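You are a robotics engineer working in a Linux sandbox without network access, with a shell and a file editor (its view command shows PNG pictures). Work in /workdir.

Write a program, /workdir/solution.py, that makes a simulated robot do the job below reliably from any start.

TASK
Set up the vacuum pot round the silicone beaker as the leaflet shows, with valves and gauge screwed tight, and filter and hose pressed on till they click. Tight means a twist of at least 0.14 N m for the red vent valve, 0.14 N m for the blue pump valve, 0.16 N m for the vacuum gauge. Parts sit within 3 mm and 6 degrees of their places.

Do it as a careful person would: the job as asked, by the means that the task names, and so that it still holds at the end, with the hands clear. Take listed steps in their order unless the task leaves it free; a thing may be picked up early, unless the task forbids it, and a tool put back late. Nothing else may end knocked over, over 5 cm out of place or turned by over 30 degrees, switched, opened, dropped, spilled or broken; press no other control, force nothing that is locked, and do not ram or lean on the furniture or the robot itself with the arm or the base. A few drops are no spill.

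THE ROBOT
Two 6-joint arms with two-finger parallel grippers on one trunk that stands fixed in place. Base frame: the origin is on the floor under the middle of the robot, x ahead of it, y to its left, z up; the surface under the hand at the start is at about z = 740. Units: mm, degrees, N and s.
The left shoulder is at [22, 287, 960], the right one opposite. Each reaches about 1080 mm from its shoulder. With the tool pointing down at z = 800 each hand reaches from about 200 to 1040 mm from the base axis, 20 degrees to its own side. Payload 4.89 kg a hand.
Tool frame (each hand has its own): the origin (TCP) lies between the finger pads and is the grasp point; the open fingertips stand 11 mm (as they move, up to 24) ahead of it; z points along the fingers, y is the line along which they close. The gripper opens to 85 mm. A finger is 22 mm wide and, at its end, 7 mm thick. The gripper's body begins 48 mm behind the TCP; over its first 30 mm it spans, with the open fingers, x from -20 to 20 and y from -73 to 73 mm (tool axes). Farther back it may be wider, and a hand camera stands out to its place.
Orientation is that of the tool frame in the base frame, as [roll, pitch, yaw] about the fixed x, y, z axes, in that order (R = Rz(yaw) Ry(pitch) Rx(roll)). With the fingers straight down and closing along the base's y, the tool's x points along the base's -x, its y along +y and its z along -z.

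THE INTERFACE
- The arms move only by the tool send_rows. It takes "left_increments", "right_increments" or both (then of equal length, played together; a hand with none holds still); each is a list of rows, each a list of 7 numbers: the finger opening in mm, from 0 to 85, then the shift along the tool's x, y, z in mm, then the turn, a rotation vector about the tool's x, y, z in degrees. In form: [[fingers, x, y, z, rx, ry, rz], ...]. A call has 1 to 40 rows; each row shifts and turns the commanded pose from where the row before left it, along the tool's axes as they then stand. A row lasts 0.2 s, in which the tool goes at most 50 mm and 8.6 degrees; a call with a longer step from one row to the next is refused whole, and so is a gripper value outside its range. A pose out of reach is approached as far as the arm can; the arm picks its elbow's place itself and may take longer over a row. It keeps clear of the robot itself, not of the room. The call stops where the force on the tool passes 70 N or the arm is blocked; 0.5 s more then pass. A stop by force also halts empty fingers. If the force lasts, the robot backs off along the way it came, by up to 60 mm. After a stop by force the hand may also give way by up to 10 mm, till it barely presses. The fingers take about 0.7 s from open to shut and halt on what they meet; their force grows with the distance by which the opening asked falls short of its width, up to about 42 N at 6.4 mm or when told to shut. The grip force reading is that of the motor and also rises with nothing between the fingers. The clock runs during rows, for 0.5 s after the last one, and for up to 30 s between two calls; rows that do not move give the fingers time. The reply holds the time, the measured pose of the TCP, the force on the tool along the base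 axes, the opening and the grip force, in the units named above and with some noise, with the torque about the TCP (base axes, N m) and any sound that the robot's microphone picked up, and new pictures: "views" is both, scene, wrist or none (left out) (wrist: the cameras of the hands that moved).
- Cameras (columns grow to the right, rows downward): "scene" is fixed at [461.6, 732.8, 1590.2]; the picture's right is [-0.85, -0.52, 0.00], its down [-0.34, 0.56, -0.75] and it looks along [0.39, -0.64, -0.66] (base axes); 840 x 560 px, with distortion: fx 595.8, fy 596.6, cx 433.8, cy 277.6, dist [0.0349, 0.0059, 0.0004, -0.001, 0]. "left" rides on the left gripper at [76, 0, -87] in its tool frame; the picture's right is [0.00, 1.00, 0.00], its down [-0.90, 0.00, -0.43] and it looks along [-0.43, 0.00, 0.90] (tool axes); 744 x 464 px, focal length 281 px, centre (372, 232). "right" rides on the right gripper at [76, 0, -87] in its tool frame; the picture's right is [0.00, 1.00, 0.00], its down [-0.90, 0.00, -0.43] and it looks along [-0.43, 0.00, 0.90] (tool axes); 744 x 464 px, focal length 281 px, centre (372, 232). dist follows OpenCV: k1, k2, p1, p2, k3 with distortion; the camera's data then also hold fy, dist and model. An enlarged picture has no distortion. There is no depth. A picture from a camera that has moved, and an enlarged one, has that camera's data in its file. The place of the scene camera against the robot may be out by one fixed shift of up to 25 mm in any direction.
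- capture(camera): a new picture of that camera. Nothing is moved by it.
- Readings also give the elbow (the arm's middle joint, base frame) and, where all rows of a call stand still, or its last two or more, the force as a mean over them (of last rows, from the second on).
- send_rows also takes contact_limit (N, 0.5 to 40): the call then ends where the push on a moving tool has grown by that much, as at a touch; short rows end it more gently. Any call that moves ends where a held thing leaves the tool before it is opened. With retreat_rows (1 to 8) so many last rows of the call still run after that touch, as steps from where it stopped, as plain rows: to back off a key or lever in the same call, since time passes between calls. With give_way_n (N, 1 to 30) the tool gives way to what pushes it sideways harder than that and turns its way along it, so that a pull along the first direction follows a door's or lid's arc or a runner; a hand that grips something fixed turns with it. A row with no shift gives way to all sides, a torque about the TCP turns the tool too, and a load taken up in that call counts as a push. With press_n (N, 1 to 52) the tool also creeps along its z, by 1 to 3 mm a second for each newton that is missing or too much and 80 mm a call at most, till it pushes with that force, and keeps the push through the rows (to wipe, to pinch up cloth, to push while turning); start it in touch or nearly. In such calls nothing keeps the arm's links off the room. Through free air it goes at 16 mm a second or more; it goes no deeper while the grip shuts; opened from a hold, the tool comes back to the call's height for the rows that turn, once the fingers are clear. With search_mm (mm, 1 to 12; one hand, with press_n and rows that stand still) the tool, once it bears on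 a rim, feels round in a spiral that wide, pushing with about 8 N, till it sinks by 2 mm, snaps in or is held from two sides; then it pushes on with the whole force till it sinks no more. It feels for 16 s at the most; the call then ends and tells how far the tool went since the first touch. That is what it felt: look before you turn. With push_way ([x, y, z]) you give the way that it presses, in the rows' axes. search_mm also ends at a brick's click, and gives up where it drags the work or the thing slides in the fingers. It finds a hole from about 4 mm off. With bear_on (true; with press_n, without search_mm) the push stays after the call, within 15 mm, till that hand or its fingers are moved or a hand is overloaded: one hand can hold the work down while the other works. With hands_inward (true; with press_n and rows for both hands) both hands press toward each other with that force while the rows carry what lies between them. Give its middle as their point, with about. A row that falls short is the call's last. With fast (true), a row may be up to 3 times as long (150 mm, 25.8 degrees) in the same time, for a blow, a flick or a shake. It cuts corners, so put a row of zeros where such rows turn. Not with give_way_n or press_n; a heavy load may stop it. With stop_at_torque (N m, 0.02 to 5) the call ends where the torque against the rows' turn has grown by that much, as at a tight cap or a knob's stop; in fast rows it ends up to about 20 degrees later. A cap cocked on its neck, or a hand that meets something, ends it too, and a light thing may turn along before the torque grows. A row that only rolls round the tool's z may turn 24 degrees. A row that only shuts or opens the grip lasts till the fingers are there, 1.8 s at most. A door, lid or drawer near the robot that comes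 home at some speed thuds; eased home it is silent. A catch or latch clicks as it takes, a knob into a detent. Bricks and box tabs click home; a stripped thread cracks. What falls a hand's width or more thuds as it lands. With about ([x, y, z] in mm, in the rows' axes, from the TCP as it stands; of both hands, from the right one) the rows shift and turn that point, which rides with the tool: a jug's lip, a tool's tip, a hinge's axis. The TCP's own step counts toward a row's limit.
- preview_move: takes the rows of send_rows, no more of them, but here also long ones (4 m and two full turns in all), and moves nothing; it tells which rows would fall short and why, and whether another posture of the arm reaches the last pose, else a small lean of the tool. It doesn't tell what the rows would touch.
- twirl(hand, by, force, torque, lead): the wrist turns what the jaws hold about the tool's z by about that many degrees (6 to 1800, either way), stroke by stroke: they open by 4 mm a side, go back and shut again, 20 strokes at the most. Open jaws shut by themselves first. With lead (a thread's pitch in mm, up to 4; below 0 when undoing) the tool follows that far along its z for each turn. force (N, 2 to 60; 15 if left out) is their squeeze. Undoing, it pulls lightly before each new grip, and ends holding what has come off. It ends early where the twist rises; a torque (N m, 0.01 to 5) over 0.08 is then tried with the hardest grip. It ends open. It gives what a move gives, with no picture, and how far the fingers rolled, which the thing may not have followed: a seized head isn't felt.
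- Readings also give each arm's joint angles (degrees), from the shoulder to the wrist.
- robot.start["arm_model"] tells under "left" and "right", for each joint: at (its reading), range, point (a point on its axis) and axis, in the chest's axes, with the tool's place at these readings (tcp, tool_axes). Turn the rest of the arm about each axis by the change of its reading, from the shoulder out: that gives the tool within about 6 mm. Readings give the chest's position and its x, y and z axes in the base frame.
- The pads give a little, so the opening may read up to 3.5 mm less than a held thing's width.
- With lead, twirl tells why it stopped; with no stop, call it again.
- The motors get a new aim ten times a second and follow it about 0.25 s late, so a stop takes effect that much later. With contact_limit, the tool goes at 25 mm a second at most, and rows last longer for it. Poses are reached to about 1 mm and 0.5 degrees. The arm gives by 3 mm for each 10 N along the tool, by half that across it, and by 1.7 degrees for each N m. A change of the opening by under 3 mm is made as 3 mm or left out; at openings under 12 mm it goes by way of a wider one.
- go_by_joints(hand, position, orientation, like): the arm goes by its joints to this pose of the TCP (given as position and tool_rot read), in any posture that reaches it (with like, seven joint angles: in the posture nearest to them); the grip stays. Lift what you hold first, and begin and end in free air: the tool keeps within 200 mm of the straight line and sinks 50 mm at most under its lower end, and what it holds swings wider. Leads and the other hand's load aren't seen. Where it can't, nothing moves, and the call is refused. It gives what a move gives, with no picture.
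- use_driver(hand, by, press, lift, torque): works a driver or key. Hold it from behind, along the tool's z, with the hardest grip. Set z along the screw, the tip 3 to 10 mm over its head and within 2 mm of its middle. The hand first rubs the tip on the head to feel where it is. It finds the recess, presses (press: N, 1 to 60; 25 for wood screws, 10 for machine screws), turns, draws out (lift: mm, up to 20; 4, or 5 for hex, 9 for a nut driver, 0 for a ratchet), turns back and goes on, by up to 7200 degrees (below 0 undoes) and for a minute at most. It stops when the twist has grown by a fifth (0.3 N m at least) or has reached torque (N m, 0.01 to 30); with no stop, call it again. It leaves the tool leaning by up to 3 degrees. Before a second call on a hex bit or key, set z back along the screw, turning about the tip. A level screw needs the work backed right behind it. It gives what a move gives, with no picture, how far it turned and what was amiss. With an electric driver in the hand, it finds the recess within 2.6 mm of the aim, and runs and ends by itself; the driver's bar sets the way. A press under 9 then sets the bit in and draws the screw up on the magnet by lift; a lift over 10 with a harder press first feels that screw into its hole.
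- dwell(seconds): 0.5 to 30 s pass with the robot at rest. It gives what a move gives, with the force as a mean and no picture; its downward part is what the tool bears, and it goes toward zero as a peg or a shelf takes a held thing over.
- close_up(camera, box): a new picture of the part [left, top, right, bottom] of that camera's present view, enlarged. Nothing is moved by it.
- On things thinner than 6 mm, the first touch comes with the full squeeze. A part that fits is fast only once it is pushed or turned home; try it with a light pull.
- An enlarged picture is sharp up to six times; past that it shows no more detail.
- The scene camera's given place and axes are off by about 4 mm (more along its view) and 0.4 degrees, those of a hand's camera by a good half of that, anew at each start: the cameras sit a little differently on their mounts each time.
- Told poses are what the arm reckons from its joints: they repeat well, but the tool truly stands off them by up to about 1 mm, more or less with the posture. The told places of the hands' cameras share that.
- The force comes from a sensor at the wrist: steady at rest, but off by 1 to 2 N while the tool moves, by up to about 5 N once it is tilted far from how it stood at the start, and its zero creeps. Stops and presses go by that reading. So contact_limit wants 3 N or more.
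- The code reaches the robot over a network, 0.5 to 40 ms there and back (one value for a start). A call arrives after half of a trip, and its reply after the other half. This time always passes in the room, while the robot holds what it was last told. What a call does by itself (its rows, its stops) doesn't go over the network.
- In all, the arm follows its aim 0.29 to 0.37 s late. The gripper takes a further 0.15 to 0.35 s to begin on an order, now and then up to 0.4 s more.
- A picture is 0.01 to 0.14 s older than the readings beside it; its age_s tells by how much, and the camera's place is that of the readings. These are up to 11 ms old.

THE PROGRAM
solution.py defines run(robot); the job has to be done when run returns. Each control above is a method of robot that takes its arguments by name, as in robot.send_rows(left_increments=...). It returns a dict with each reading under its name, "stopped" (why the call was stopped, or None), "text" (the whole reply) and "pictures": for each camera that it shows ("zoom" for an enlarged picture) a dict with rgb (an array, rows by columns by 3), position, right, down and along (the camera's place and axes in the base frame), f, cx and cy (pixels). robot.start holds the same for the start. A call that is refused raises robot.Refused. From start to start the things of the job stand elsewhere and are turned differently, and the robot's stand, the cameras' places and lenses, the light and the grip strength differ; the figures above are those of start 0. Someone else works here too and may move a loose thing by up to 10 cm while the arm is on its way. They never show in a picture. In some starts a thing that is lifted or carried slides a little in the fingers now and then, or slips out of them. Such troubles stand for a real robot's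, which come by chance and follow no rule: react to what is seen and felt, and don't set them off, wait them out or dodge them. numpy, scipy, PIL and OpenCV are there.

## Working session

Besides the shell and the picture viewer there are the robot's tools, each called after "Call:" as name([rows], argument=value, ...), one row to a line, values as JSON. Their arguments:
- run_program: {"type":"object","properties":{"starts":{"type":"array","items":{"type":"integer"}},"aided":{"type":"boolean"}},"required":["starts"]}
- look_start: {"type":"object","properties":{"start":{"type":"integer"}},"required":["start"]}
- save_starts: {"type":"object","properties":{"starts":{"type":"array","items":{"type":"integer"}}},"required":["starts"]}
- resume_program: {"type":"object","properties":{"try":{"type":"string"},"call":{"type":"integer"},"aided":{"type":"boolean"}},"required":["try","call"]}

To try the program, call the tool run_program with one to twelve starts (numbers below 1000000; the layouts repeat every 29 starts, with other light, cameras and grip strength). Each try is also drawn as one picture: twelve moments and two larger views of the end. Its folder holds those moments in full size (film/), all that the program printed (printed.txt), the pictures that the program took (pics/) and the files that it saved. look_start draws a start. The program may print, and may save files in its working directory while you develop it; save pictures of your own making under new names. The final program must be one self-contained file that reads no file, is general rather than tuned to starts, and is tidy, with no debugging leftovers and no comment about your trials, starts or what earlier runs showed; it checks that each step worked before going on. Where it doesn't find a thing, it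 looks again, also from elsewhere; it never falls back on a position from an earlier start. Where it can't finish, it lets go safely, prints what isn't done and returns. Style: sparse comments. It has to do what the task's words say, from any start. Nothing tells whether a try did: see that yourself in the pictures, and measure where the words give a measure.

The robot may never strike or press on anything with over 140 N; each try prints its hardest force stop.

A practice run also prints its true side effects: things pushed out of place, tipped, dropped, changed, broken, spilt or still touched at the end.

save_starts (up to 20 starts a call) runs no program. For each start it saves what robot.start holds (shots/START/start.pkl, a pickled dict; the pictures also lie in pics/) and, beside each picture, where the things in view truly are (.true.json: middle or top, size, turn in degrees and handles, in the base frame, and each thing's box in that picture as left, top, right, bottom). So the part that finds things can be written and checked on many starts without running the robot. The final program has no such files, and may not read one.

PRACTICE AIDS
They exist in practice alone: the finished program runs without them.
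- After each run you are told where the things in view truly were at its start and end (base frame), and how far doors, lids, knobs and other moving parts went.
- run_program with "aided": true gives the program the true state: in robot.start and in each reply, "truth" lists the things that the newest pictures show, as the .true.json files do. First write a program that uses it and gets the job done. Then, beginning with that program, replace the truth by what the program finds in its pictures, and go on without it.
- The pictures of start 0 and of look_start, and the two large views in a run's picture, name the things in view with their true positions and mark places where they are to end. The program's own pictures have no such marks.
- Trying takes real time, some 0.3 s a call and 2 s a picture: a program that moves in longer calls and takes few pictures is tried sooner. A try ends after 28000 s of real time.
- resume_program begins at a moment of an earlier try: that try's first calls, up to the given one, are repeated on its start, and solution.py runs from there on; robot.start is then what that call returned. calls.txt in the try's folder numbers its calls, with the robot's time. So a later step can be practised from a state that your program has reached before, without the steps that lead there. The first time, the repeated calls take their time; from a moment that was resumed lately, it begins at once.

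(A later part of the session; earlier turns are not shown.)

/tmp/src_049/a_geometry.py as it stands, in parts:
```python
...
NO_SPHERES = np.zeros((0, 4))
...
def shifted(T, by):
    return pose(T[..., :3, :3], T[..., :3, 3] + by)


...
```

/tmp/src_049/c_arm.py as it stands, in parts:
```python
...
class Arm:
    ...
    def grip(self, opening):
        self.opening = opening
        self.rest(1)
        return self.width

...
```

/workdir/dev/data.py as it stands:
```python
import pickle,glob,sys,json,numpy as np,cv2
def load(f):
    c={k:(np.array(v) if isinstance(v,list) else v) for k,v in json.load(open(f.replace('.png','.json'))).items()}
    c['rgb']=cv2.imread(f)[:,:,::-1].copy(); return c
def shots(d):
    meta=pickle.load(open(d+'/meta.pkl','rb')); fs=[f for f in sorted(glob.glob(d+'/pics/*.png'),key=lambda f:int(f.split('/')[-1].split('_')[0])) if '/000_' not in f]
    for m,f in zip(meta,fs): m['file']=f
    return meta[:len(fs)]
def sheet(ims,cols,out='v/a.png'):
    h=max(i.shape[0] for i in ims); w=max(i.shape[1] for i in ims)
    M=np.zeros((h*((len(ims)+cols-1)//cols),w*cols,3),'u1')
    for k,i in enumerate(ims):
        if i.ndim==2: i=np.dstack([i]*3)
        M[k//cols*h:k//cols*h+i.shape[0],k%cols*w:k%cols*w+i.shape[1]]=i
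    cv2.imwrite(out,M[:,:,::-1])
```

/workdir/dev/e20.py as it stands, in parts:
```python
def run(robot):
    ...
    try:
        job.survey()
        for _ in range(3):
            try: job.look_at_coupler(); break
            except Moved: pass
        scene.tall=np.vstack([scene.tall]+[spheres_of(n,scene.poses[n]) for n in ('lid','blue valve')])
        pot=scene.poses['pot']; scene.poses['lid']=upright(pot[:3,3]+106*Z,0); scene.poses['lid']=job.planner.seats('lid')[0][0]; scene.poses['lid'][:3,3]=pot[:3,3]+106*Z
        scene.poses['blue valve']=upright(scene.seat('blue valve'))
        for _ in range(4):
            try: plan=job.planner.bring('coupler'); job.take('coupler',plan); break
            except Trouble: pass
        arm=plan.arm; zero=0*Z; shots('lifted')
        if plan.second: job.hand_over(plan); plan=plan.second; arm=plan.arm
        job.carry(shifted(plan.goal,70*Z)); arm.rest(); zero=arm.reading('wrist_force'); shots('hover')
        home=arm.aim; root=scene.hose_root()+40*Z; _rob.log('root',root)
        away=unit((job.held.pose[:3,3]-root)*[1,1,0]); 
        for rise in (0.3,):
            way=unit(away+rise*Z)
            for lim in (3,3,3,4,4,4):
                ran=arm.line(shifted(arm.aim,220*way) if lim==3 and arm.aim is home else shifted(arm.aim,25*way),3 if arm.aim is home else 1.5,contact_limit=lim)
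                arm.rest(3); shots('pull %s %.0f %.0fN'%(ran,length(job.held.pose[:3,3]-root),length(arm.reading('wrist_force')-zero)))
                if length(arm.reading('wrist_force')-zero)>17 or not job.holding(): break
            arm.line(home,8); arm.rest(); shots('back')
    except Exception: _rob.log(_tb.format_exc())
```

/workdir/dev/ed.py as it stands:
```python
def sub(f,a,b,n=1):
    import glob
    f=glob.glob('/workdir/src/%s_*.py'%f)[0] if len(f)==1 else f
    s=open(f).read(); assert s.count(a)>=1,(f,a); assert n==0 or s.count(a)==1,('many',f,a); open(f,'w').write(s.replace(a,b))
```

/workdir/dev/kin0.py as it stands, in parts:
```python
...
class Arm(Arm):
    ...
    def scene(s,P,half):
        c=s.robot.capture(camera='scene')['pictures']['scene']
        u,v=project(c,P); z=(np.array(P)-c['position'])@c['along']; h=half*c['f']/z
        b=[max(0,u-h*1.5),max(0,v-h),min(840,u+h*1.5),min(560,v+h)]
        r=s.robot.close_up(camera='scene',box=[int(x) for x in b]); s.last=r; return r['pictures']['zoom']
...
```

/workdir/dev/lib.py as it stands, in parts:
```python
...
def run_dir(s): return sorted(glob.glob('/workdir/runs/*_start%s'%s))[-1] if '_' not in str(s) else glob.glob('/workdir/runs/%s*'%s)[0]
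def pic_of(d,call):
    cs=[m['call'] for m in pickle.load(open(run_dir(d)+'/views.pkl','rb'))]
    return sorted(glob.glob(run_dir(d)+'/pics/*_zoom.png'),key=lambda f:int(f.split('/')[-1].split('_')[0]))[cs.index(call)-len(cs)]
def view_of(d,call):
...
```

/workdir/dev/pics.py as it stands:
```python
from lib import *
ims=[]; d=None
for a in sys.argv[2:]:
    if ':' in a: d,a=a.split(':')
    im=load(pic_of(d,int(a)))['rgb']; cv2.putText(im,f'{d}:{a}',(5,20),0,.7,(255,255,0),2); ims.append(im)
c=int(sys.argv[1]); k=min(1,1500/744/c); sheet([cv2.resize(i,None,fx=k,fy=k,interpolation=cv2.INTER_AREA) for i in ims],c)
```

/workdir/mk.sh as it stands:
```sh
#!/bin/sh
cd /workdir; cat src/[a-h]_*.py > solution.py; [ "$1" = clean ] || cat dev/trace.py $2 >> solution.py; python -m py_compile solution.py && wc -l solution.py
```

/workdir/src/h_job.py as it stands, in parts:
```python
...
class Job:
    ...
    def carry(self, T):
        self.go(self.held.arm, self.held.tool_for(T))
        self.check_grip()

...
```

View /workdir/runs/050_start245/sheet.png

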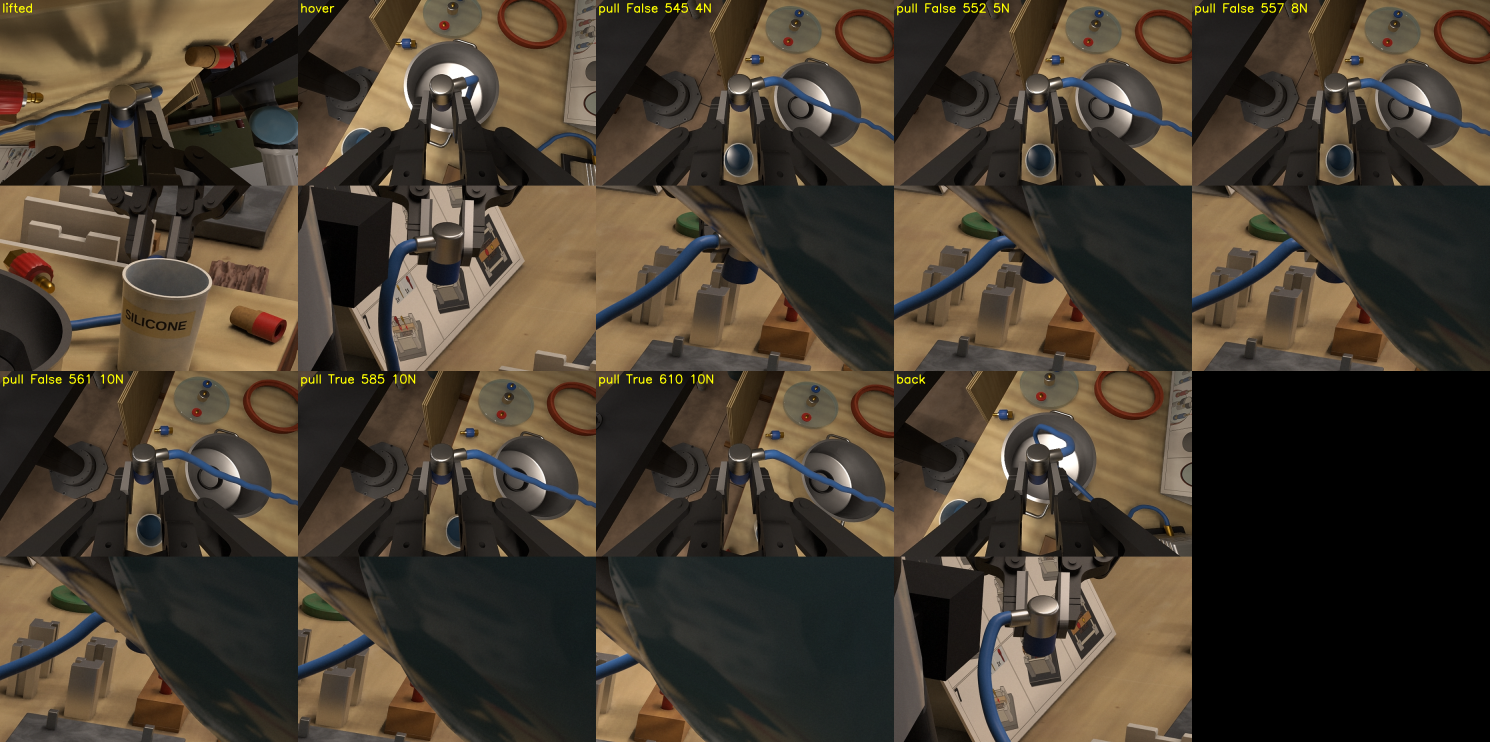

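```bash
cd /workdir; export OMP_NUM_THREADS=1; python - <<'EOF'
import pickle
for s in (245,254): print([m['call'] for m in pickle.load(open('runs/050_start%d/views.pkl'%s,'rb'))])
EOF
sed -n '/^6[5-9]/,/^9[6-9]/p' runs/050_start245/rows.txt | cut -c1-200
```

```text
[5, 6, 7, 8, 9, 10, 11, 12, 13, 14, 15, 16, 17, 18, 19, 22, 23, 24, 25, 26, 27, 28, 29, 30, 31, 36, 37, 38, 39, 40, 41, 42, 43, 44, 45, 46, 47, 48, 49, 50, 51, 54, 55, 56, 57, 58, 61, 62, 63, 64, 67, 68, 76, 77, 78, 79, 80, 81, 82, 83, 88, 89, 90, 91, 94, 96, 97, 101, 102, 106, 107, 110, 111, 114, 115, 118, 119, 122, 123, 126, 127, 130, 131]
[5, 6, 7, 8, 9, 10, 11, 12, 15, 16, 17, 18, 19, 20, 21, 22, 23, 24, 25, 26, 27, 28, 33, 34, 35, 36, 37, 38, 39, 40, 41, 42, 45, 46, 47, 50, 51, 52, 53, 56, 57, 62, 63, 64, 65, 66, 67, 68, 69, 70, 71, 74, 75, 78, 80, 81]
65 r 22 g32 [  23.2   -6.2  104.5  -25.1  -70.  -146.6] | [ 609.2 -236.8  940.8] [ 179.9   44.8 -111.6] F [ 0.2 -1.5 -0.6] T [0.21, 0.0, 0.04] w 32.3 0.1
66 r 2 g32 [0. 0. 0. 0. 0. 0.] | [ 609.1 -236.6  940.8] [ 179.8   44.8 -111.7] F [ 0.2 -1.6 -0.4] T [0.2, 0.0, 0.03] w 32.3 0.1
69 r 17 g32 [-2.6  0.1 51.7 -0.3 -0.2 -0.6] | [ 622.9 -200.6  905.7] [-179.8   45.1 -110.8] F [-0.4 -1.5 -0.5] T [0.18, -0.05, 0.01] w 32.3 0.2
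70 r 1 g0 [0. 0. 0. 0. 0. 0.] | [ 622.7 -200.9  906.7] [-179.8   45.1 -110.9] F [-0.8 -0.8  2.1] T [0.19, -0.04, -0.02] w 22.1 37.8
71 r 1 g32 [0. 0. 0. 0. 0. 0.] | [ 622.6 -201.   905.5] [-179.8   45.1 -110.9] F [-0.1 -1.2 -0.6] T [0.17, -0.02, 0.03] w 32.0 0.1
72 r 5 g32 [  0.   0. -50.   0.   0.   0.] | [ 609.8 -233.7  941. ] [-179.8   45.2 -110.9] F [ 0.3 -1.3 -1.1] T [0.22, 0.01, 0.05] w 32.0 0.1
73 r 2 g32 [0. 0. 0. 0. 0. 0.] | [ 609.9 -233.7  941.1] [-179.8   45.1 -110.9] F [ 0.  -1.3 -1. ] T [0.22, -0.02, 0.03] w 32.0 0.0
74 r 4 g32 [-31.3  -0.2   4.1  -0.2  30.1  -0. ] | [ 620.5 -207.   955.3] [ 179.7   15.  -111.1] F [-0.8 -0.9 -0.2] T [0.15, -0.09, -0.02] w 32.0 0.1
75 r 2 g32 [0. 0. 0. 0. 0. 0.] | [ 620.6 -207.1  955.3] [ 179.7   15.1 -111.1] F [-0.8 -1.  -0.6] T [0.17, -0.1, -0.02] w 32.0 0.1
84 r 18 g32 [ -1.2  -6.3  50.3  -2.7   0.1 -11.1] | [ 628.8 -196.3  913.4] [-180.    14.7  -99.5] F [-0.2 -1.1  0.8] T [0.09, -0.01, 0.01] w 32.0 0.0
85 r 3 g32 [  0.    0.  -35.9   0.    0.    0. ] | [ 626.9 -205.9  947.9] [-179.9   14.7  -99.5] F [-0.4 -0.4 -0.3] T [0.07, -0.06, -0.01] w 32.0 0.2
86 r 4 g26 [ 28.7 -10.3  -8.7  -8.9 -29.9   4.8] | [ 632.2 -237.1  942.4] [ 166.4   44.  -108.8] F [-0.9 -1.8 -0.3] T [0.21, -0.08, -0.11] w 25.9 0.1
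87 r 2 g26 [0. 0. 0. 0. 0. 0.] | [ 632.2 -237.   942.5] [ 166.3   44.  -108.8] F [-1.3 -1.6 -0.2] T [0.18, -0.12, -0.15] w 25.9 0.0
92 r 18 g26 [ -3.7 -10.6  50.7  -5.9   1.2  -5.6] | [ 638.1 -200.   908.5] [ 166.3   44.  -100.5] F [-0.9 -2.8  1.2] T [0.18, -0.05, -0.1] w 25.9 0.3
93 r 1 g0 [0. 0. 0. 0. 0. 0.] | [ 638.2 -200.2  908.9] [ 166.3   44.  -100.4] F [-0.5 -4.3  2.8] T [0.05, -0.05, -0.08] w 19.2 37.6
95 r 4 g0 [-20.9   5.2 -20.9   0.    0.    0. ] | [ 638.7 -199.3  938.2] [ 166.6   44.2 -100.6] F [ 1.4 -0.7 -1.4] T [0.33, -0.22, -0.36] w 18.9 37.6
98 r 35 g0 [ -58.9   83.1 -103.6    7.3   72.5  142.9] | [ 731.8  -18.4 1132.8] [179.1 -46.3 111.9] F [-1.9 -3.3  0. ] T [0.14, -0.17, -0.26] w 18.9 38.1
```

```bash
cd /workdir; export OMP_NUM_THREADS=1; rm -f v/a.png; python dev/pics.py 4 050_start245:62 68 76 83 91 94 96 97 050_start254:51 57 63 71 75 78 80 81
```

```text
(no output)
```

View /workdir/v/a.png

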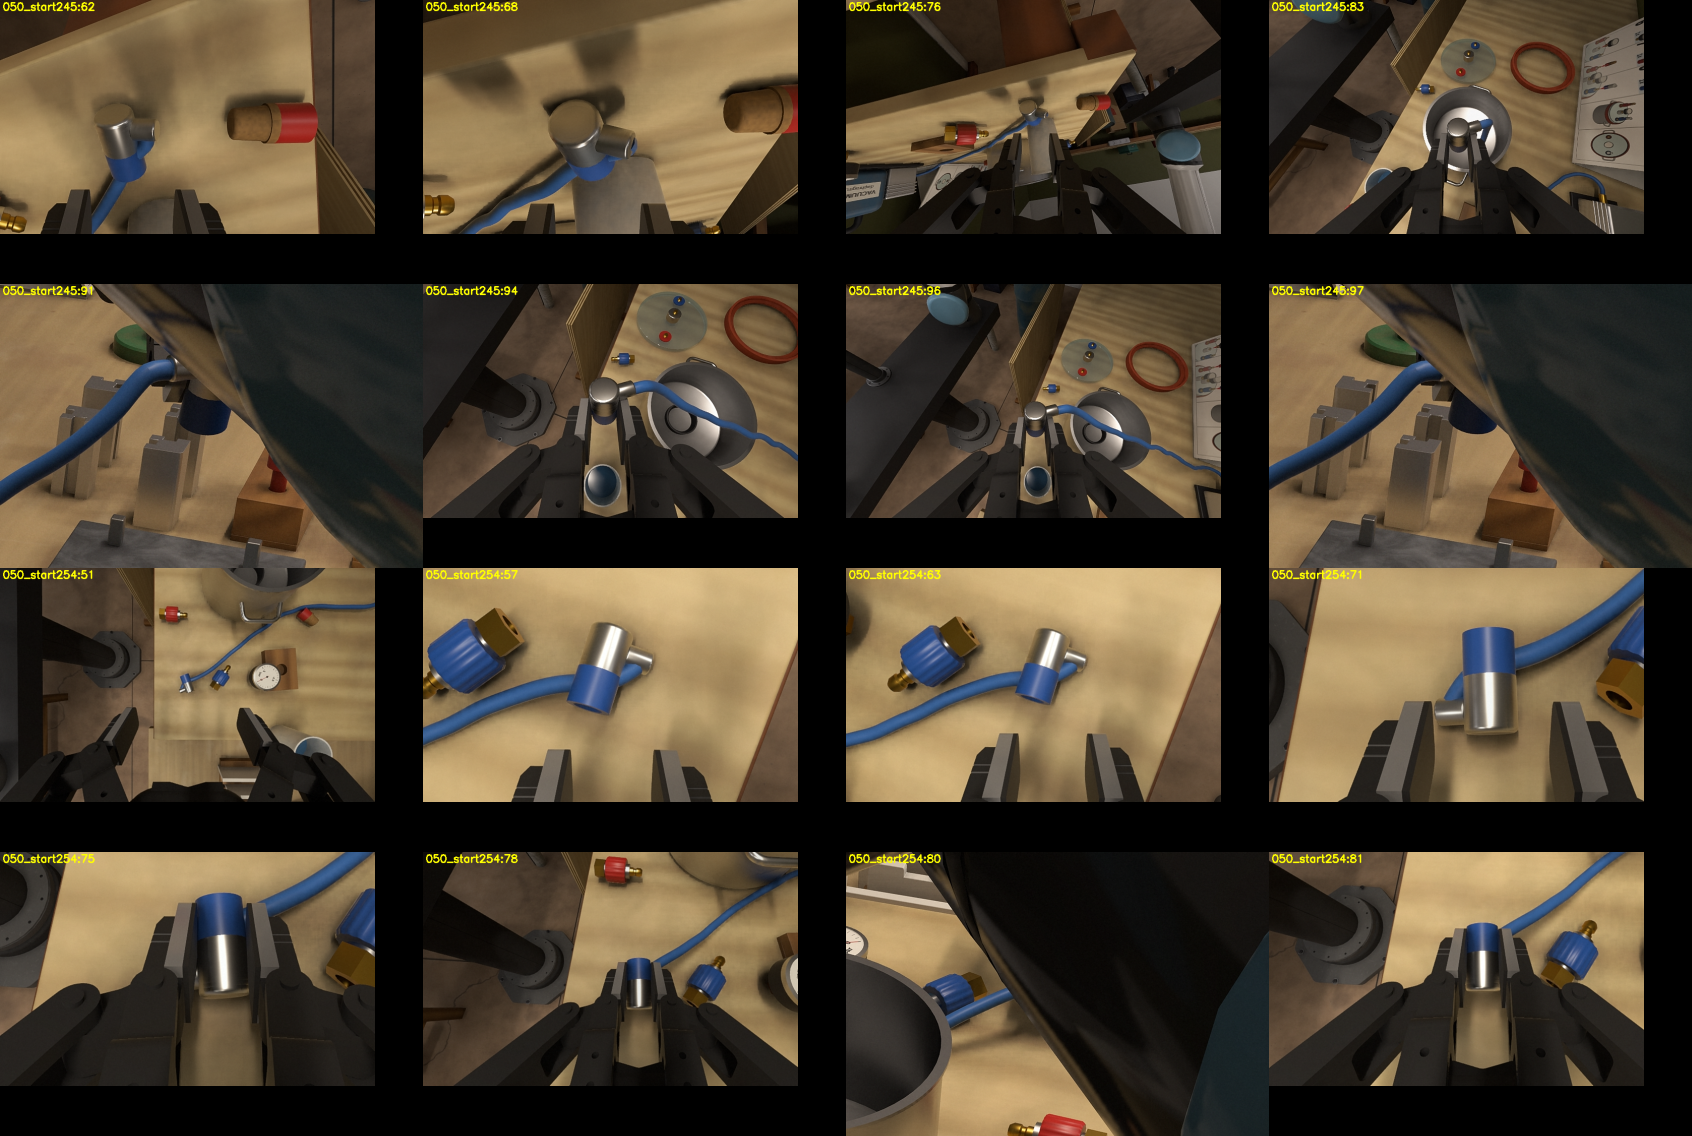

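```bash
cd /workdir; export OMP_NUM_THREADS=1; rm -f v/a.png; python - <<'EOF'
import sys; sys.path.insert(0,'dev')
from lib import *
ims=[]
for d,calls in (('050_start245',(58,62,63,68,76,77,83,88,91,94,96,97)),):
    cs=[m['call'] for m in pickle.load(open(run_dir(d)+'/views.pkl','rb'))]
    fs=sorted(glob.glob(run_dir(d)+'/pics/*_zoom.png'),key=lambda f:int(f.split('/')[-1].split('_')[0]))
    for c in calls:
        im=load(fs[cs.index(c)+(c>96)])['rgb']; cv2.putText(im,f'{c}',(5,20),0,.7,(255,255,0),2); ims.append(cv2.resize(im,(500,312),interpolation=cv2.INTER_AREA))
sheet(ims,3)
EOF
```

```text
(no output)
```

View /workdir/v/a.png

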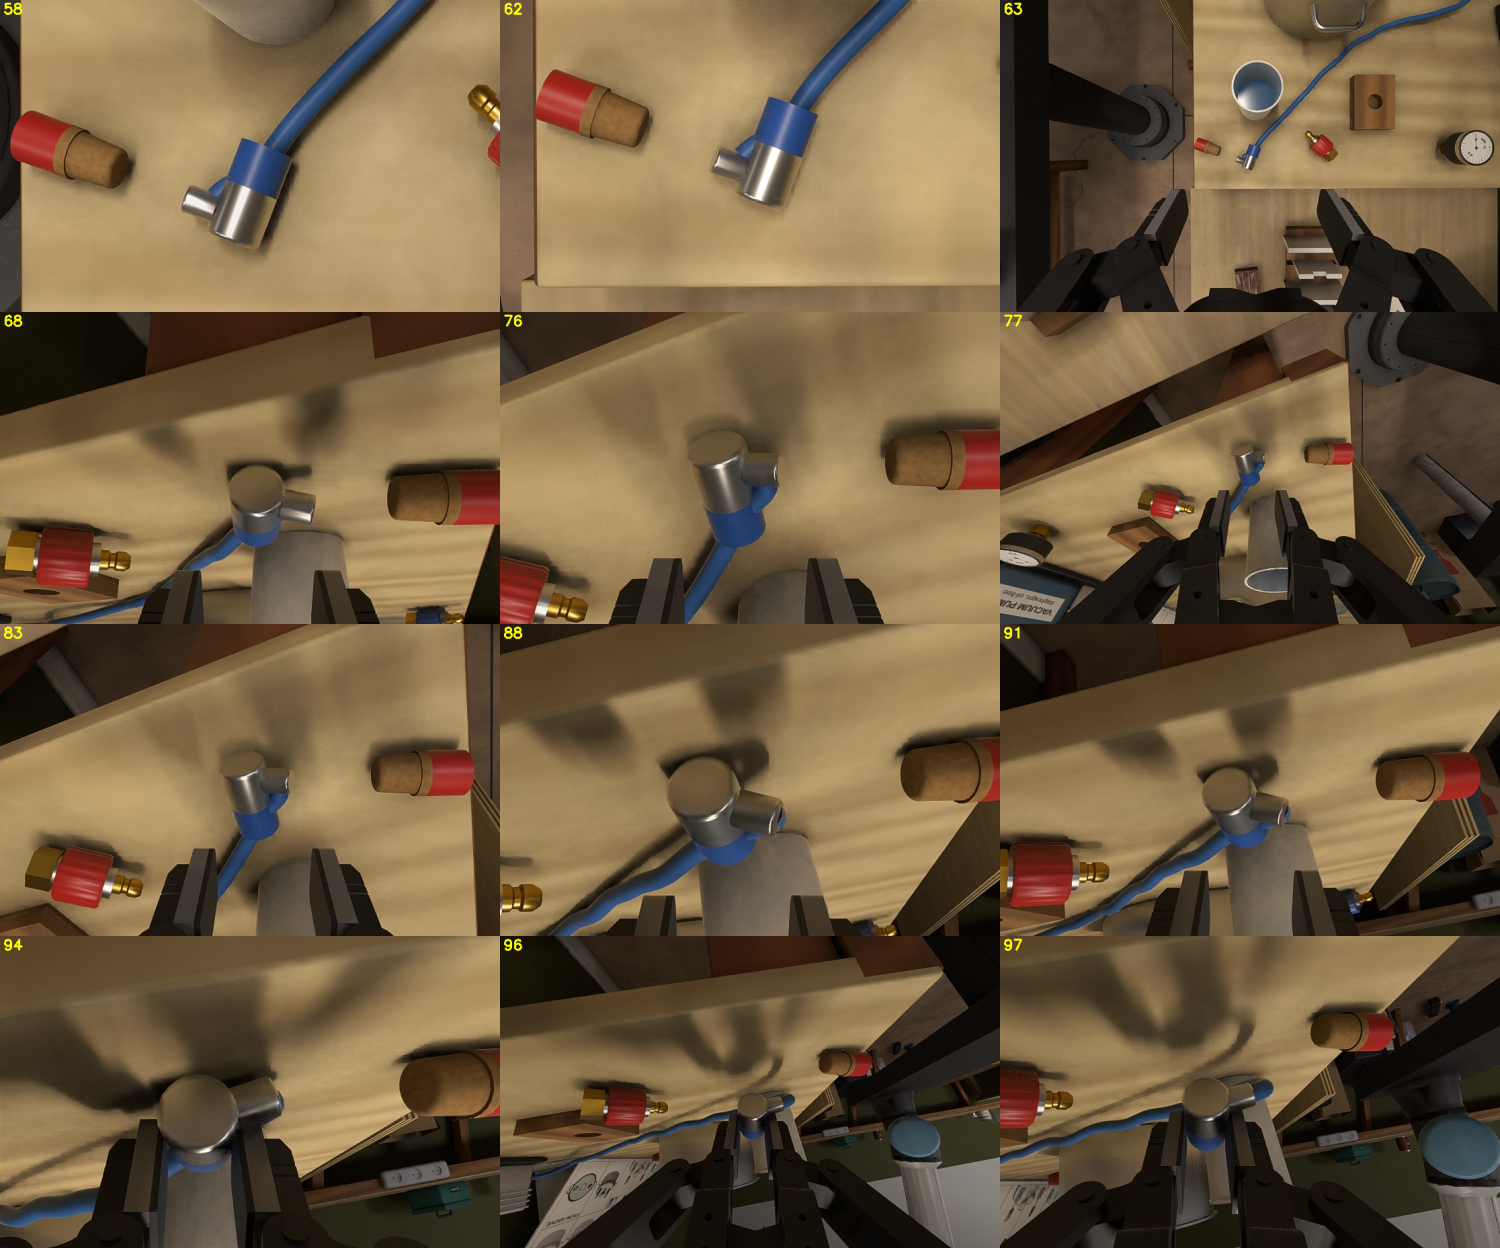

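```bash
cd /workdir; python - <<'EOF'
s=open('dev/e20.py').read()
s=s.replace("""        for _ in range(4):
            try: plan""","""        _pk0=job.planner.picks; job.planner.picks=lambda n,T:[p for p in _pk0(n,T) if p.grasp.hold.at<7]
        for _ in range(4):
            try: plan""")
s=s.replace("for lim in (3,3,3,4,4,4):","for lim in (3,3,3,3):").replace(">17 or",">7 or").replace("else 1.5,contact","else 1,contact")
s=s.replace("        job.carry(shifted(plan.goal,70*Z))","        job.scene.tall=job.scene.tall[job.scene.tall[:,3]>20]; scene.poses['blue valve']=shifted(scene.poses['blue valve'],-20*Z)\n        job.carry(shifted(plan.goal,70*Z))")
open('dev/e20.py','w').write(s)
EOF
./mk.sh x dev/e20.py
```

```text
2309 solution.py
```

Call:
run_program(starts=[245,274,283], aided=true)

```text
start 245: the program ran to its end; ended at 83 s after 72 calls; force stops 0; side effects: vp plug is still touched; vp hose is still touched; picture: runs/051_start245/film.png
truly, at the start (base frame, mm): vacuum pot middle [724.0, 61.0, 929.0], turned -89.0 degrees; silicone beaker middle [630.0, -121.0, 918.0], turned -165.0 degrees; rubber gasket middle [876.0, 363.0, 887.0], turned -83.0 degrees; acrylic lid middle [649.0, 302.0, 899.0], turned 87.0 degrees; red vent valve middle [724.0, -183.0, 891.0], turned -43.0 degrees; blue pump valve middle [568.0, 148.0, 891.0], turned 22.0 degrees; vacuum gauge middle [923.0, -190.0, 897.0], turned 137.0 degrees; air filter middle [559.0, -186.0, 887.0], turned -20.0 degrees; blue hose coupler middle [618.0, -199.0, 888.0], turned -21.0 degrees; gauge block middle [805.0, -120.0, 885.0], turned -90.0 degrees
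truly, at the end (base frame, mm): vacuum pot middle [724.0, 61.0, 929.0], turned -89.0 degrees; silicone beaker middle [630.0, -121.0, 918.0], turned -165.0 degrees; rubber gasket middle [876.0, 363.0, 887.0], turned -83.0 degrees; acrylic lid middle [649.0, 302.0, 899.0], turned 87.0 degrees; red vent valve middle [724.0, -183.0, 891.0], turned -43.0 degrees; blue pump valve middle [568.0, 148.0, 891.0], turned 22.0 degrees; vacuum gauge middle [923.0, -190.0, 897.0], turned 137.0 degrees; air filter middle [559.0, -186.0, 887.0], turned -20.0 degrees; blue hose coupler middle [618.0, -212.0, 939.0], turned 40.0 degrees; gauge block middle [807.0, -123.0, 885.0], turned -89.0 degrees; blue vacuum hose middle [826.0, -59.0, 905.0]; long mould wall middle [756.0, -380.0, 777.0], turned 0.0 degrees; notched mould wall middle [756.0, -430.0, 777.0], turned 0.0 degrees; wall rack middle [756.0, -455.0, 750.0], turned -90.0 degrees; bark pattern middle [616.0, -490.0, 749.0], turned -84.0 degrees; long mould wall middle [756.0, -480.0, 777.0], turned 0.0 degrees

start 274: the program ran to its end; ended at 106 s after 95 calls; force stops 0; side effects: vp plug is still touched; vp hose is still touched; picture: runs/051_start274/film.png
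truly, at the start (base frame, mm): vacuum pot middle [724.0, 61.0, 929.0], turned -89.0 degrees; silicone beaker middle [630.0, -121.0, 918.0], turned -165.0 degrees; rubber gasket middle [876.0, 363.0, 887.0], turned -83.0 degrees; acrylic lid middle [649.0, 302.0, 899.0], turned 87.0 degrees; red vent valve middle [724.0, -183.0, 891.0], turned -43.0 degrees; blue pump valve middle [568.0, 148.0, 891.0], turned 22.0 degrees; vacuum gauge middle [923.0, -190.0, 897.0], turned 137.0 degrees; air filter middle [559.0, -186.0, 887.0], turned -20.0 degrees; blue hose coupler middle [618.0, -199.0, 888.0], turned -21.0 degrees; blue vacuum hose middle [822.0, -37.0, 888.0]
truly, at the end (base frame, mm): vacuum pot middle [724.0, 61.0, 929.0], turned -89.0 degrees; silicone beaker middle [630.0, -121.0, 918.0], turned -165.0 degrees; rubber gasket middle [876.0, 363.0, 887.0], turned -83.0 degrees; acrylic lid middle [649.0, 302.0, 899.0], turned 87.0 degrees; red vent valve middle [724.0, -183.0, 891.0], turned -43.0 degrees; blue pump valve middle [568.0, 148.0, 891.0], turned 22.0 degrees; vacuum gauge middle [923.0, -190.0, 897.0], turned 137.0 degrees; air filter middle [559.0, -186.0, 887.0], turned -20.0 degrees; blue hose coupler middle [727.0, 2.0, 1129.0], turned -74.0 degrees; blue vacuum hose middle [848.0, 5.0, 952.0]; gauge block middle [805.0, -120.0, 885.0], turned -90.0 degrees; vacuum pump middle [1061.0, -59.0, 944.0], turned -81.0 degrees

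start 283: the program ran to its end; ended at 159 s after 119 calls; force stops 0; side effects: vp plug is still touched; picture: runs/051_start283/film.png
truly, at the start (base frame, mm): vacuum pot middle [715.0, 24.0, 929.0], turned -90.0 degrees; silicone beaker middle [790.0, -291.0, 918.0], turned -19.0 degrees; rubber gasket middle [890.0, 270.0, 887.0], turned -90.0 degrees; acrylic lid middle [667.0, 413.0, 899.0], turned -9.0 degrees; red vent valve middle [576.0, -51.0, 891.0], turned 177.0 degrees; blue pump valve middle [669.0, -172.0, 891.0], turned -35.0 degrees; vacuum gauge middle [743.0, -172.0, 897.0], turned -108.0 degrees; air filter middle [839.0, -54.0, 887.0], turned -128.0 degrees; blue hose coupler middle [598.0, -186.0, 887.0], turned 19.0 degrees; gauge block middle [785.0, -157.0, 885.0], turned -85.0 degrees; blue vacuum hose middle [830.0, -72.0, 889.0]
truly, at the end (base frame, mm): vacuum pot middle [715.0, 24.0, 929.0], turned -90.0 degrees; silicone beaker middle [790.0, -293.0, 918.0], turned -19.0 degrees; rubber gasket middle [890.0, 270.0, 887.0], turned -90.0 degrees; acrylic lid middle [667.0, 413.0, 899.0], turned -9.0 degrees; red vent valve middle [576.0, -51.0, 891.0], turned 177.0 degrees; blue pump valve middle [734.0, -271.0, 891.0], turned 139.0 degrees; vacuum gauge middle [789.0, -240.0, 897.0], turned -70.0 degrees; air filter middle [889.0, -164.0, 887.0], turned -51.0 degrees; blue hose coupler middle [711.0, -34.0, 1126.0], turned -86.0 degrees; blue vacuum hose middle [897.0, 16.0, 978.0]; gauge block middle [841.0, -217.0, 885.0], turned -52.0 degrees
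```

```bash
cd /workdir; for s in 245 274 283; do echo == $s; sed -n '/table/,$p' runs/051_start$s/trace.txt | tail -n +11 | cut -c1-230; done; python -c "
import cv2,numpy as np,glob
cv2.imwrite('v/a.png',np.vstack([cv2.imread(f) for f in sorted(glob.glob('runs/051*/sheet.png'))]))"
```

```text
== 245
[53 53]   locate 0.60 0.59 by [ 1.7  1.4 -0. ] coupler [ 623.4 -200.   887.8] yaw -111 tilt 89.7 TRUE [618.0, -199.0] 876.0 y-21.0 t90
[55 53] PLAN coupler  right 4.1 w 18.7 25.7 pick lean 45 tw -111 lo place lean 45 tw -72 hi yaw 0
[59 60]   locate 0.58 0.59 by [0.1 1.  0.6] coupler [ 623.5 -199.1  888.3] yaw -111 tilt 90.7 TRUE [618.0, -199.0] 876.0 y-21.0 t90
[64 76]   !! take the grip on the coupler has the wrong width
[64 76] PLAN coupler  right 6.6 w 18.7 25.7 pick lean 15 tw -111 lo place lean 76 tw -65 hi yaw 15
[72 81]   !! locate the coupler is gone from its place
[72 81]   !! take the coupler is gone from its place
[72 81] Traceback (most recent call last):
  File "solution.py", line 2294, in run
    try: plan=job.planner.bring('coupler'); job.take('coupler',plan); break
              ~~~~~~~~~~~~~~~~~^^^^^^^^^^^
  File "solution.py", line 2215, in g
    try: r=f(self,*a,**k)
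           ~^^^^^^^^^^^^^
  File "solution.py", line 1487, in bring
    T, seats, detour = self.scene.poses[name], self.seats(name), 20.0 if name == "coupler" else 4.0
                       ~~~~~~~~~~~~~~~~^^^^^^
KeyError: 'coupler'

== 274
[50 50]   locate 0.63 0.63 by [0.3 0.3 0. ] coupler [ 623.1 -200.6  887.3] yaw -111 tilt 90.4 TRUE [618.0, -199.0] 876.0 y-21.0 t90
[52 50] PLAN coupler  right 4.3 w 18.7 25.7 pick lean 46 tw -101 lo place lean 45 tw -83 hi yaw 0
[56 58]   locate 0.59 0.59 by [-0.3  0.5 -0.1] coupler [ 622.9 -200.1  887.2] yaw -111 tilt 90.4 TRUE [618.0, -199.0] 876.0 y-21.0 t90
[60 65]   took 0.58 shown 0.58 [ 0. -0.  0.] 0.1 w 18.8 coupler [ 622.3 -200.5  887.1] yaw -111 tilt 90.2 TRUE [618.0, -200.0] 908.0 y-27.0 t90 F [0.2 2.2 1.1]
[62 65] SHOT lifted F [0.2 2.2 1.1] T [-0.4 -0.  -0.1] w 18.8 coupler [ 622.2 -201.5  917.2] yaw -111 tilt 90.2 TRUE [618.0, -200.0] 908.0 y-28.0 t90 pump [[1061.0, -59.0, 944.0]]
[68 79] SHOT hover F [0. 0. 0.] T [-0.5 -0.1  0. ] w 18.2 coupler [ 723.5    0.  1109.8] yaw 0 tilt 0.1 TRUE [729.0, 3.0] 1110.0 y-71.0 t1 pump [[1061.0, -59.0, 944.0]]
[68 79] root [1066.    62.   925.9]
[72 89] SHOT pull False 501 3N F [ 2.2  0.4 -1.3] T [-0.4 -0.1 -0. ] w 17.5 coupler [ 620.8  -18.5 1141.2] yaw 0 tilt 0.1 TRUE [626.0, -16.0] 1142.0 y-72.0 t1 pump [[1061.0, -59.0, 944.0]]
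[76 94] SHOT pull False 510 4N F [ 3.8  0.8 -1.8] T [-0.5 -0.1 -0.1] w 17.5 coupler [ 612.7  -20.2 1143.7] yaw 0 tilt 0.2 TRUE [617.0, -18.0] 1144.0 y-73.0 t1 pump [[1061.0, -59.0, 944.0]]
[80 98] SHOT pull False 515 6N F [ 5.5  1.  -2.8] T [-0.5 -0.1 -0.1] w 17.5 coupler [ 607.2  -21.3 1145.2] yaw -0 tilt 0.2 TRUE [612.0, -19.0] 1146.0 y-73.0 t1 pump [[1061.0, -59.0, 944.0]]
[84 101] SHOT pull False 519 7N F [ 6.   0.9 -3.1] T [-0.5 -0.2 -0.1] w 17.5 coupler [ 603.4  -21.5 1145.9] yaw 0 tilt 0.3 TRUE [608.0, -20.0] 1146.0 y-74.0 t2 pump [[1061.0, -59.0, 944.0]]
[88 106] SHOT back F [-0.1 -0.5  0.1] T [-0.5 -0.   0. ] w 17.5 coupler [ 722.3   -0.2 1110.3] yaw 0 tilt 0.1 TRUE [727.0, 2.0] 1111.0 y-74.0 t2 pump [[1061.0, -59.0, 944.0]]
== 283
[53 54]   locate 0.62 0.62 by [-0.5  0.3 -0. ] coupler [ 603.8 -184.3  886.2] yaw -68 tilt 89.4 TRUE [598.0, -186.0] 878.0 y19.0 t90
[55 54] PLAN coupler  right 9.5 w 18.7 25.7 pick lean 46 tw -58 lo place lean 44 tw -54 hi yaw 44
[59 66]   locate 0.65 0.66 by [-1.8  2.2  1.1] coupler [ 601.8 -182.2  887.4] yaw -69 tilt 90.9 TRUE [598.0, -186.0] 878.0 y19.0 t90
[60 70]     > right ['stopped in row 16 touch'] F [0.2 0.  2.9] w 25.5
[61 72]   !! reach something is in the fingers' way
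[61 72]   !! take something is in the fingers' way
[61 72] HANDOVER at [ 620.  -140.4 1022.8] barb 42 taker lean 56 tw 146 lo 0.8 seat barb -1
[61 72] PLAN coupler  right 9.9 w 18.7 25.7 pick lean 30 tw 111 hi place lean 66 tw -49 hi yaw 42
[65 80]   locate 0.64 0.63 by [2.2 1.  0.4] coupler [ 599.5 -182.3  887.8] yaw -84 tilt 91.9 TRUE [595.0, -182.0] 873.0 y-176.0 t89
[66 86]   reached [-0.3  0.4  1.1]
[69 89]   took 0.64 shown 0.64 [0. 0. 0.] 0.0 w 17.7 coupler [ 599.6 -184.9  887.8] yaw -84 tilt 92.0 TRUE [595.0, -187.0] 898.0 y170.0 t82 F [ 0.   0.2 -0.9]
[71 89] SHOT lifted F [ 0.   0.2 -0.9] T [ 0.  -0.1  0. ] w 17.7 coupler [ 599.7 -185.4  916.4] yaw -84 tilt 92.2 TRUE [595.0, -187.0] 898.0 y170.0 t82 pump [[1089.0, -151.0, 944.0]]
[75 102]   held 0.74 [1.1 0.2 0.7] 0.1  coupler [ 610.7 -129.3 1022.4] yaw 131 tilt 55.2 TRUE [613.0, -126.0] 1015.0 y-48.0 t49
[85 122]   held 0.62 [-0.1 -0.3 -0.6] 0.0 SLID coupler [ 610.8 -129.5 1023.3] yaw 132 tilt 55.3 TRUE [613.0, -126.0] 1015.0 y-47.0 t55
[85 122]   ok hand_over None
[92 132] SHOT hover F [0. 0. 0.] T [-0.  0.  0.] w 18.7 coupler [ 712.9  -36.1 1110.4] yaw -1 tilt 0.3 TRUE [717.0, -36.0] 1110.0 y-96.0 t2 pump [[1089.0, -151.0, 944.0]]
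[92 132] root [1096.3  -29.7  925.1]
[96 141] SHOT pull False 514 3N F [ 3.   0.3 -0.9] T [0. 0. 0.] w 18.7 coupler [ 627.4  -37.5 1135.1] yaw -1 tilt 0.1 TRUE [632.0, -38.0] 1135.0 y-96.0 t2 pump [[1089.0, -151.0, 944.0]]
[100 144] SHOT pull False 515 5N F [ 4.3  1.3 -1.4] T [0.  0.1 0. ] w 18.7 coupler [ 626.1  -37.1 1135.8] yaw -1 tilt 0.2 TRUE [631.0, -37.0] 1136.0 y-96.0 t2 pump [[1089.0, -151.0, 944.0]]
[104 147] SHOT pull False 518 2N F [1.5 0.4 0.1] T [0.  0.1 0. ] w 18.7 coupler [ 623.4  -37.2 1136.5] yaw -1 tilt 0.3 TRUE [621.0, -35.0] 1128.0 y-86.0 t46 pump [[1089.0, -151.0, 944.0]]
[108 154] SHOT pull True 542 2N F [ 2.3  0.3 -0.4] T [0.  0.1 0. ] w 18.7 coupler [ 600.4  -38.1 1143.5] yaw -1 tilt 0.2 TRUE [598.0, -35.0] 1135.0 y-86.0 t46 pump [[1089.0, -151.0, 944.0]]
[112 159] SHOT back F [1.1 0.2 0.3] T [0.  0.1 0.1] w 18.7 coupler [ 713.1  -36.7 1110.4] yaw -1 tilt 0.1 TRUE [711.0, -34.0] 1101.0 y-86.0 t46 pump [[1089.0, -151.0, 944.0]]
```

View /workdir/v/a.png

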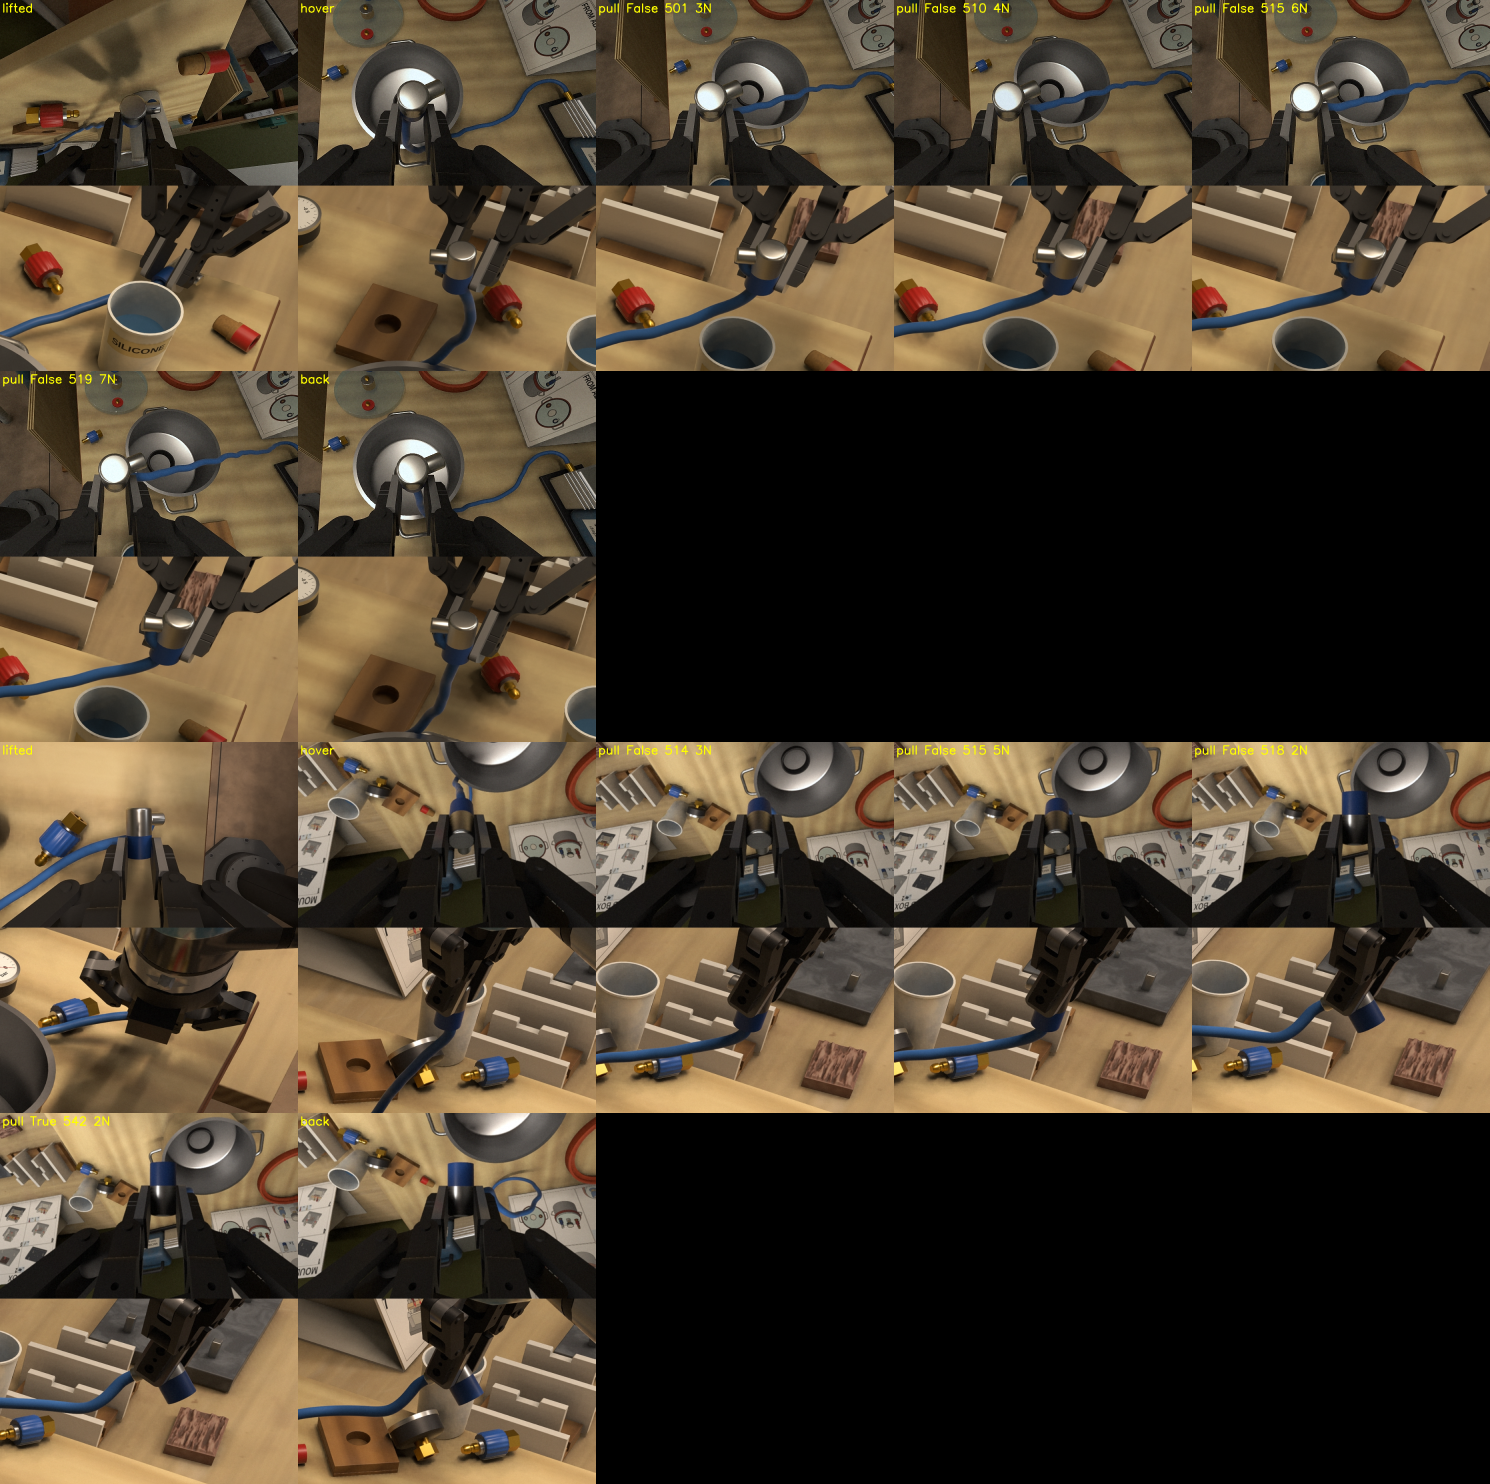

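```bash
cd /workdir; python - <<'EOF'
import sys; sys.path.insert(0,'dev')
from ed import sub
sub('h','''        arm.grip(opening)
        arm.load, self.held = NO_SPHERES, None
''','''        arm.grip(min(85.0, max(opening, arm.width + 6)) if arm.opening < arm.width - 1 else opening)
        arm.load, self.held = NO_SPHERES, None
''')
EOF
grep -n "let_go" src/*.py; ./mk.sh; cp -r src /tmp/src_052
```

```text
src/h_job.py:100:    def let_go(self, arm, opening, standoff=STANDOFF):
src/h_job.py:324:            self.let_go(arm, hold.opening)
src/h_job.py:383:        self.let_go(held.arm, held.hold.opening)
src/h_job.py:416:        self.let_go(held.arm, held.hold.opening, LONG_STANDOFF)
src/h_job.py:508:        self.let_go(arm, held.hold.opening)
src/h_job.py:563:                self.let_go(arm, hold.opening, SHORT_STANDOFF)
src/h_job.py:570:                return self.let_go(arm, hold.opening, SHORT_STANDOFF)
src/h_job.py:575:        self.let_go(arm, hold.opening, SHORT_STANDOFF)
src/h_job.py:634:                self.let_go(self.held.arm, self.held.hold.opening)
2270 solution.py
```

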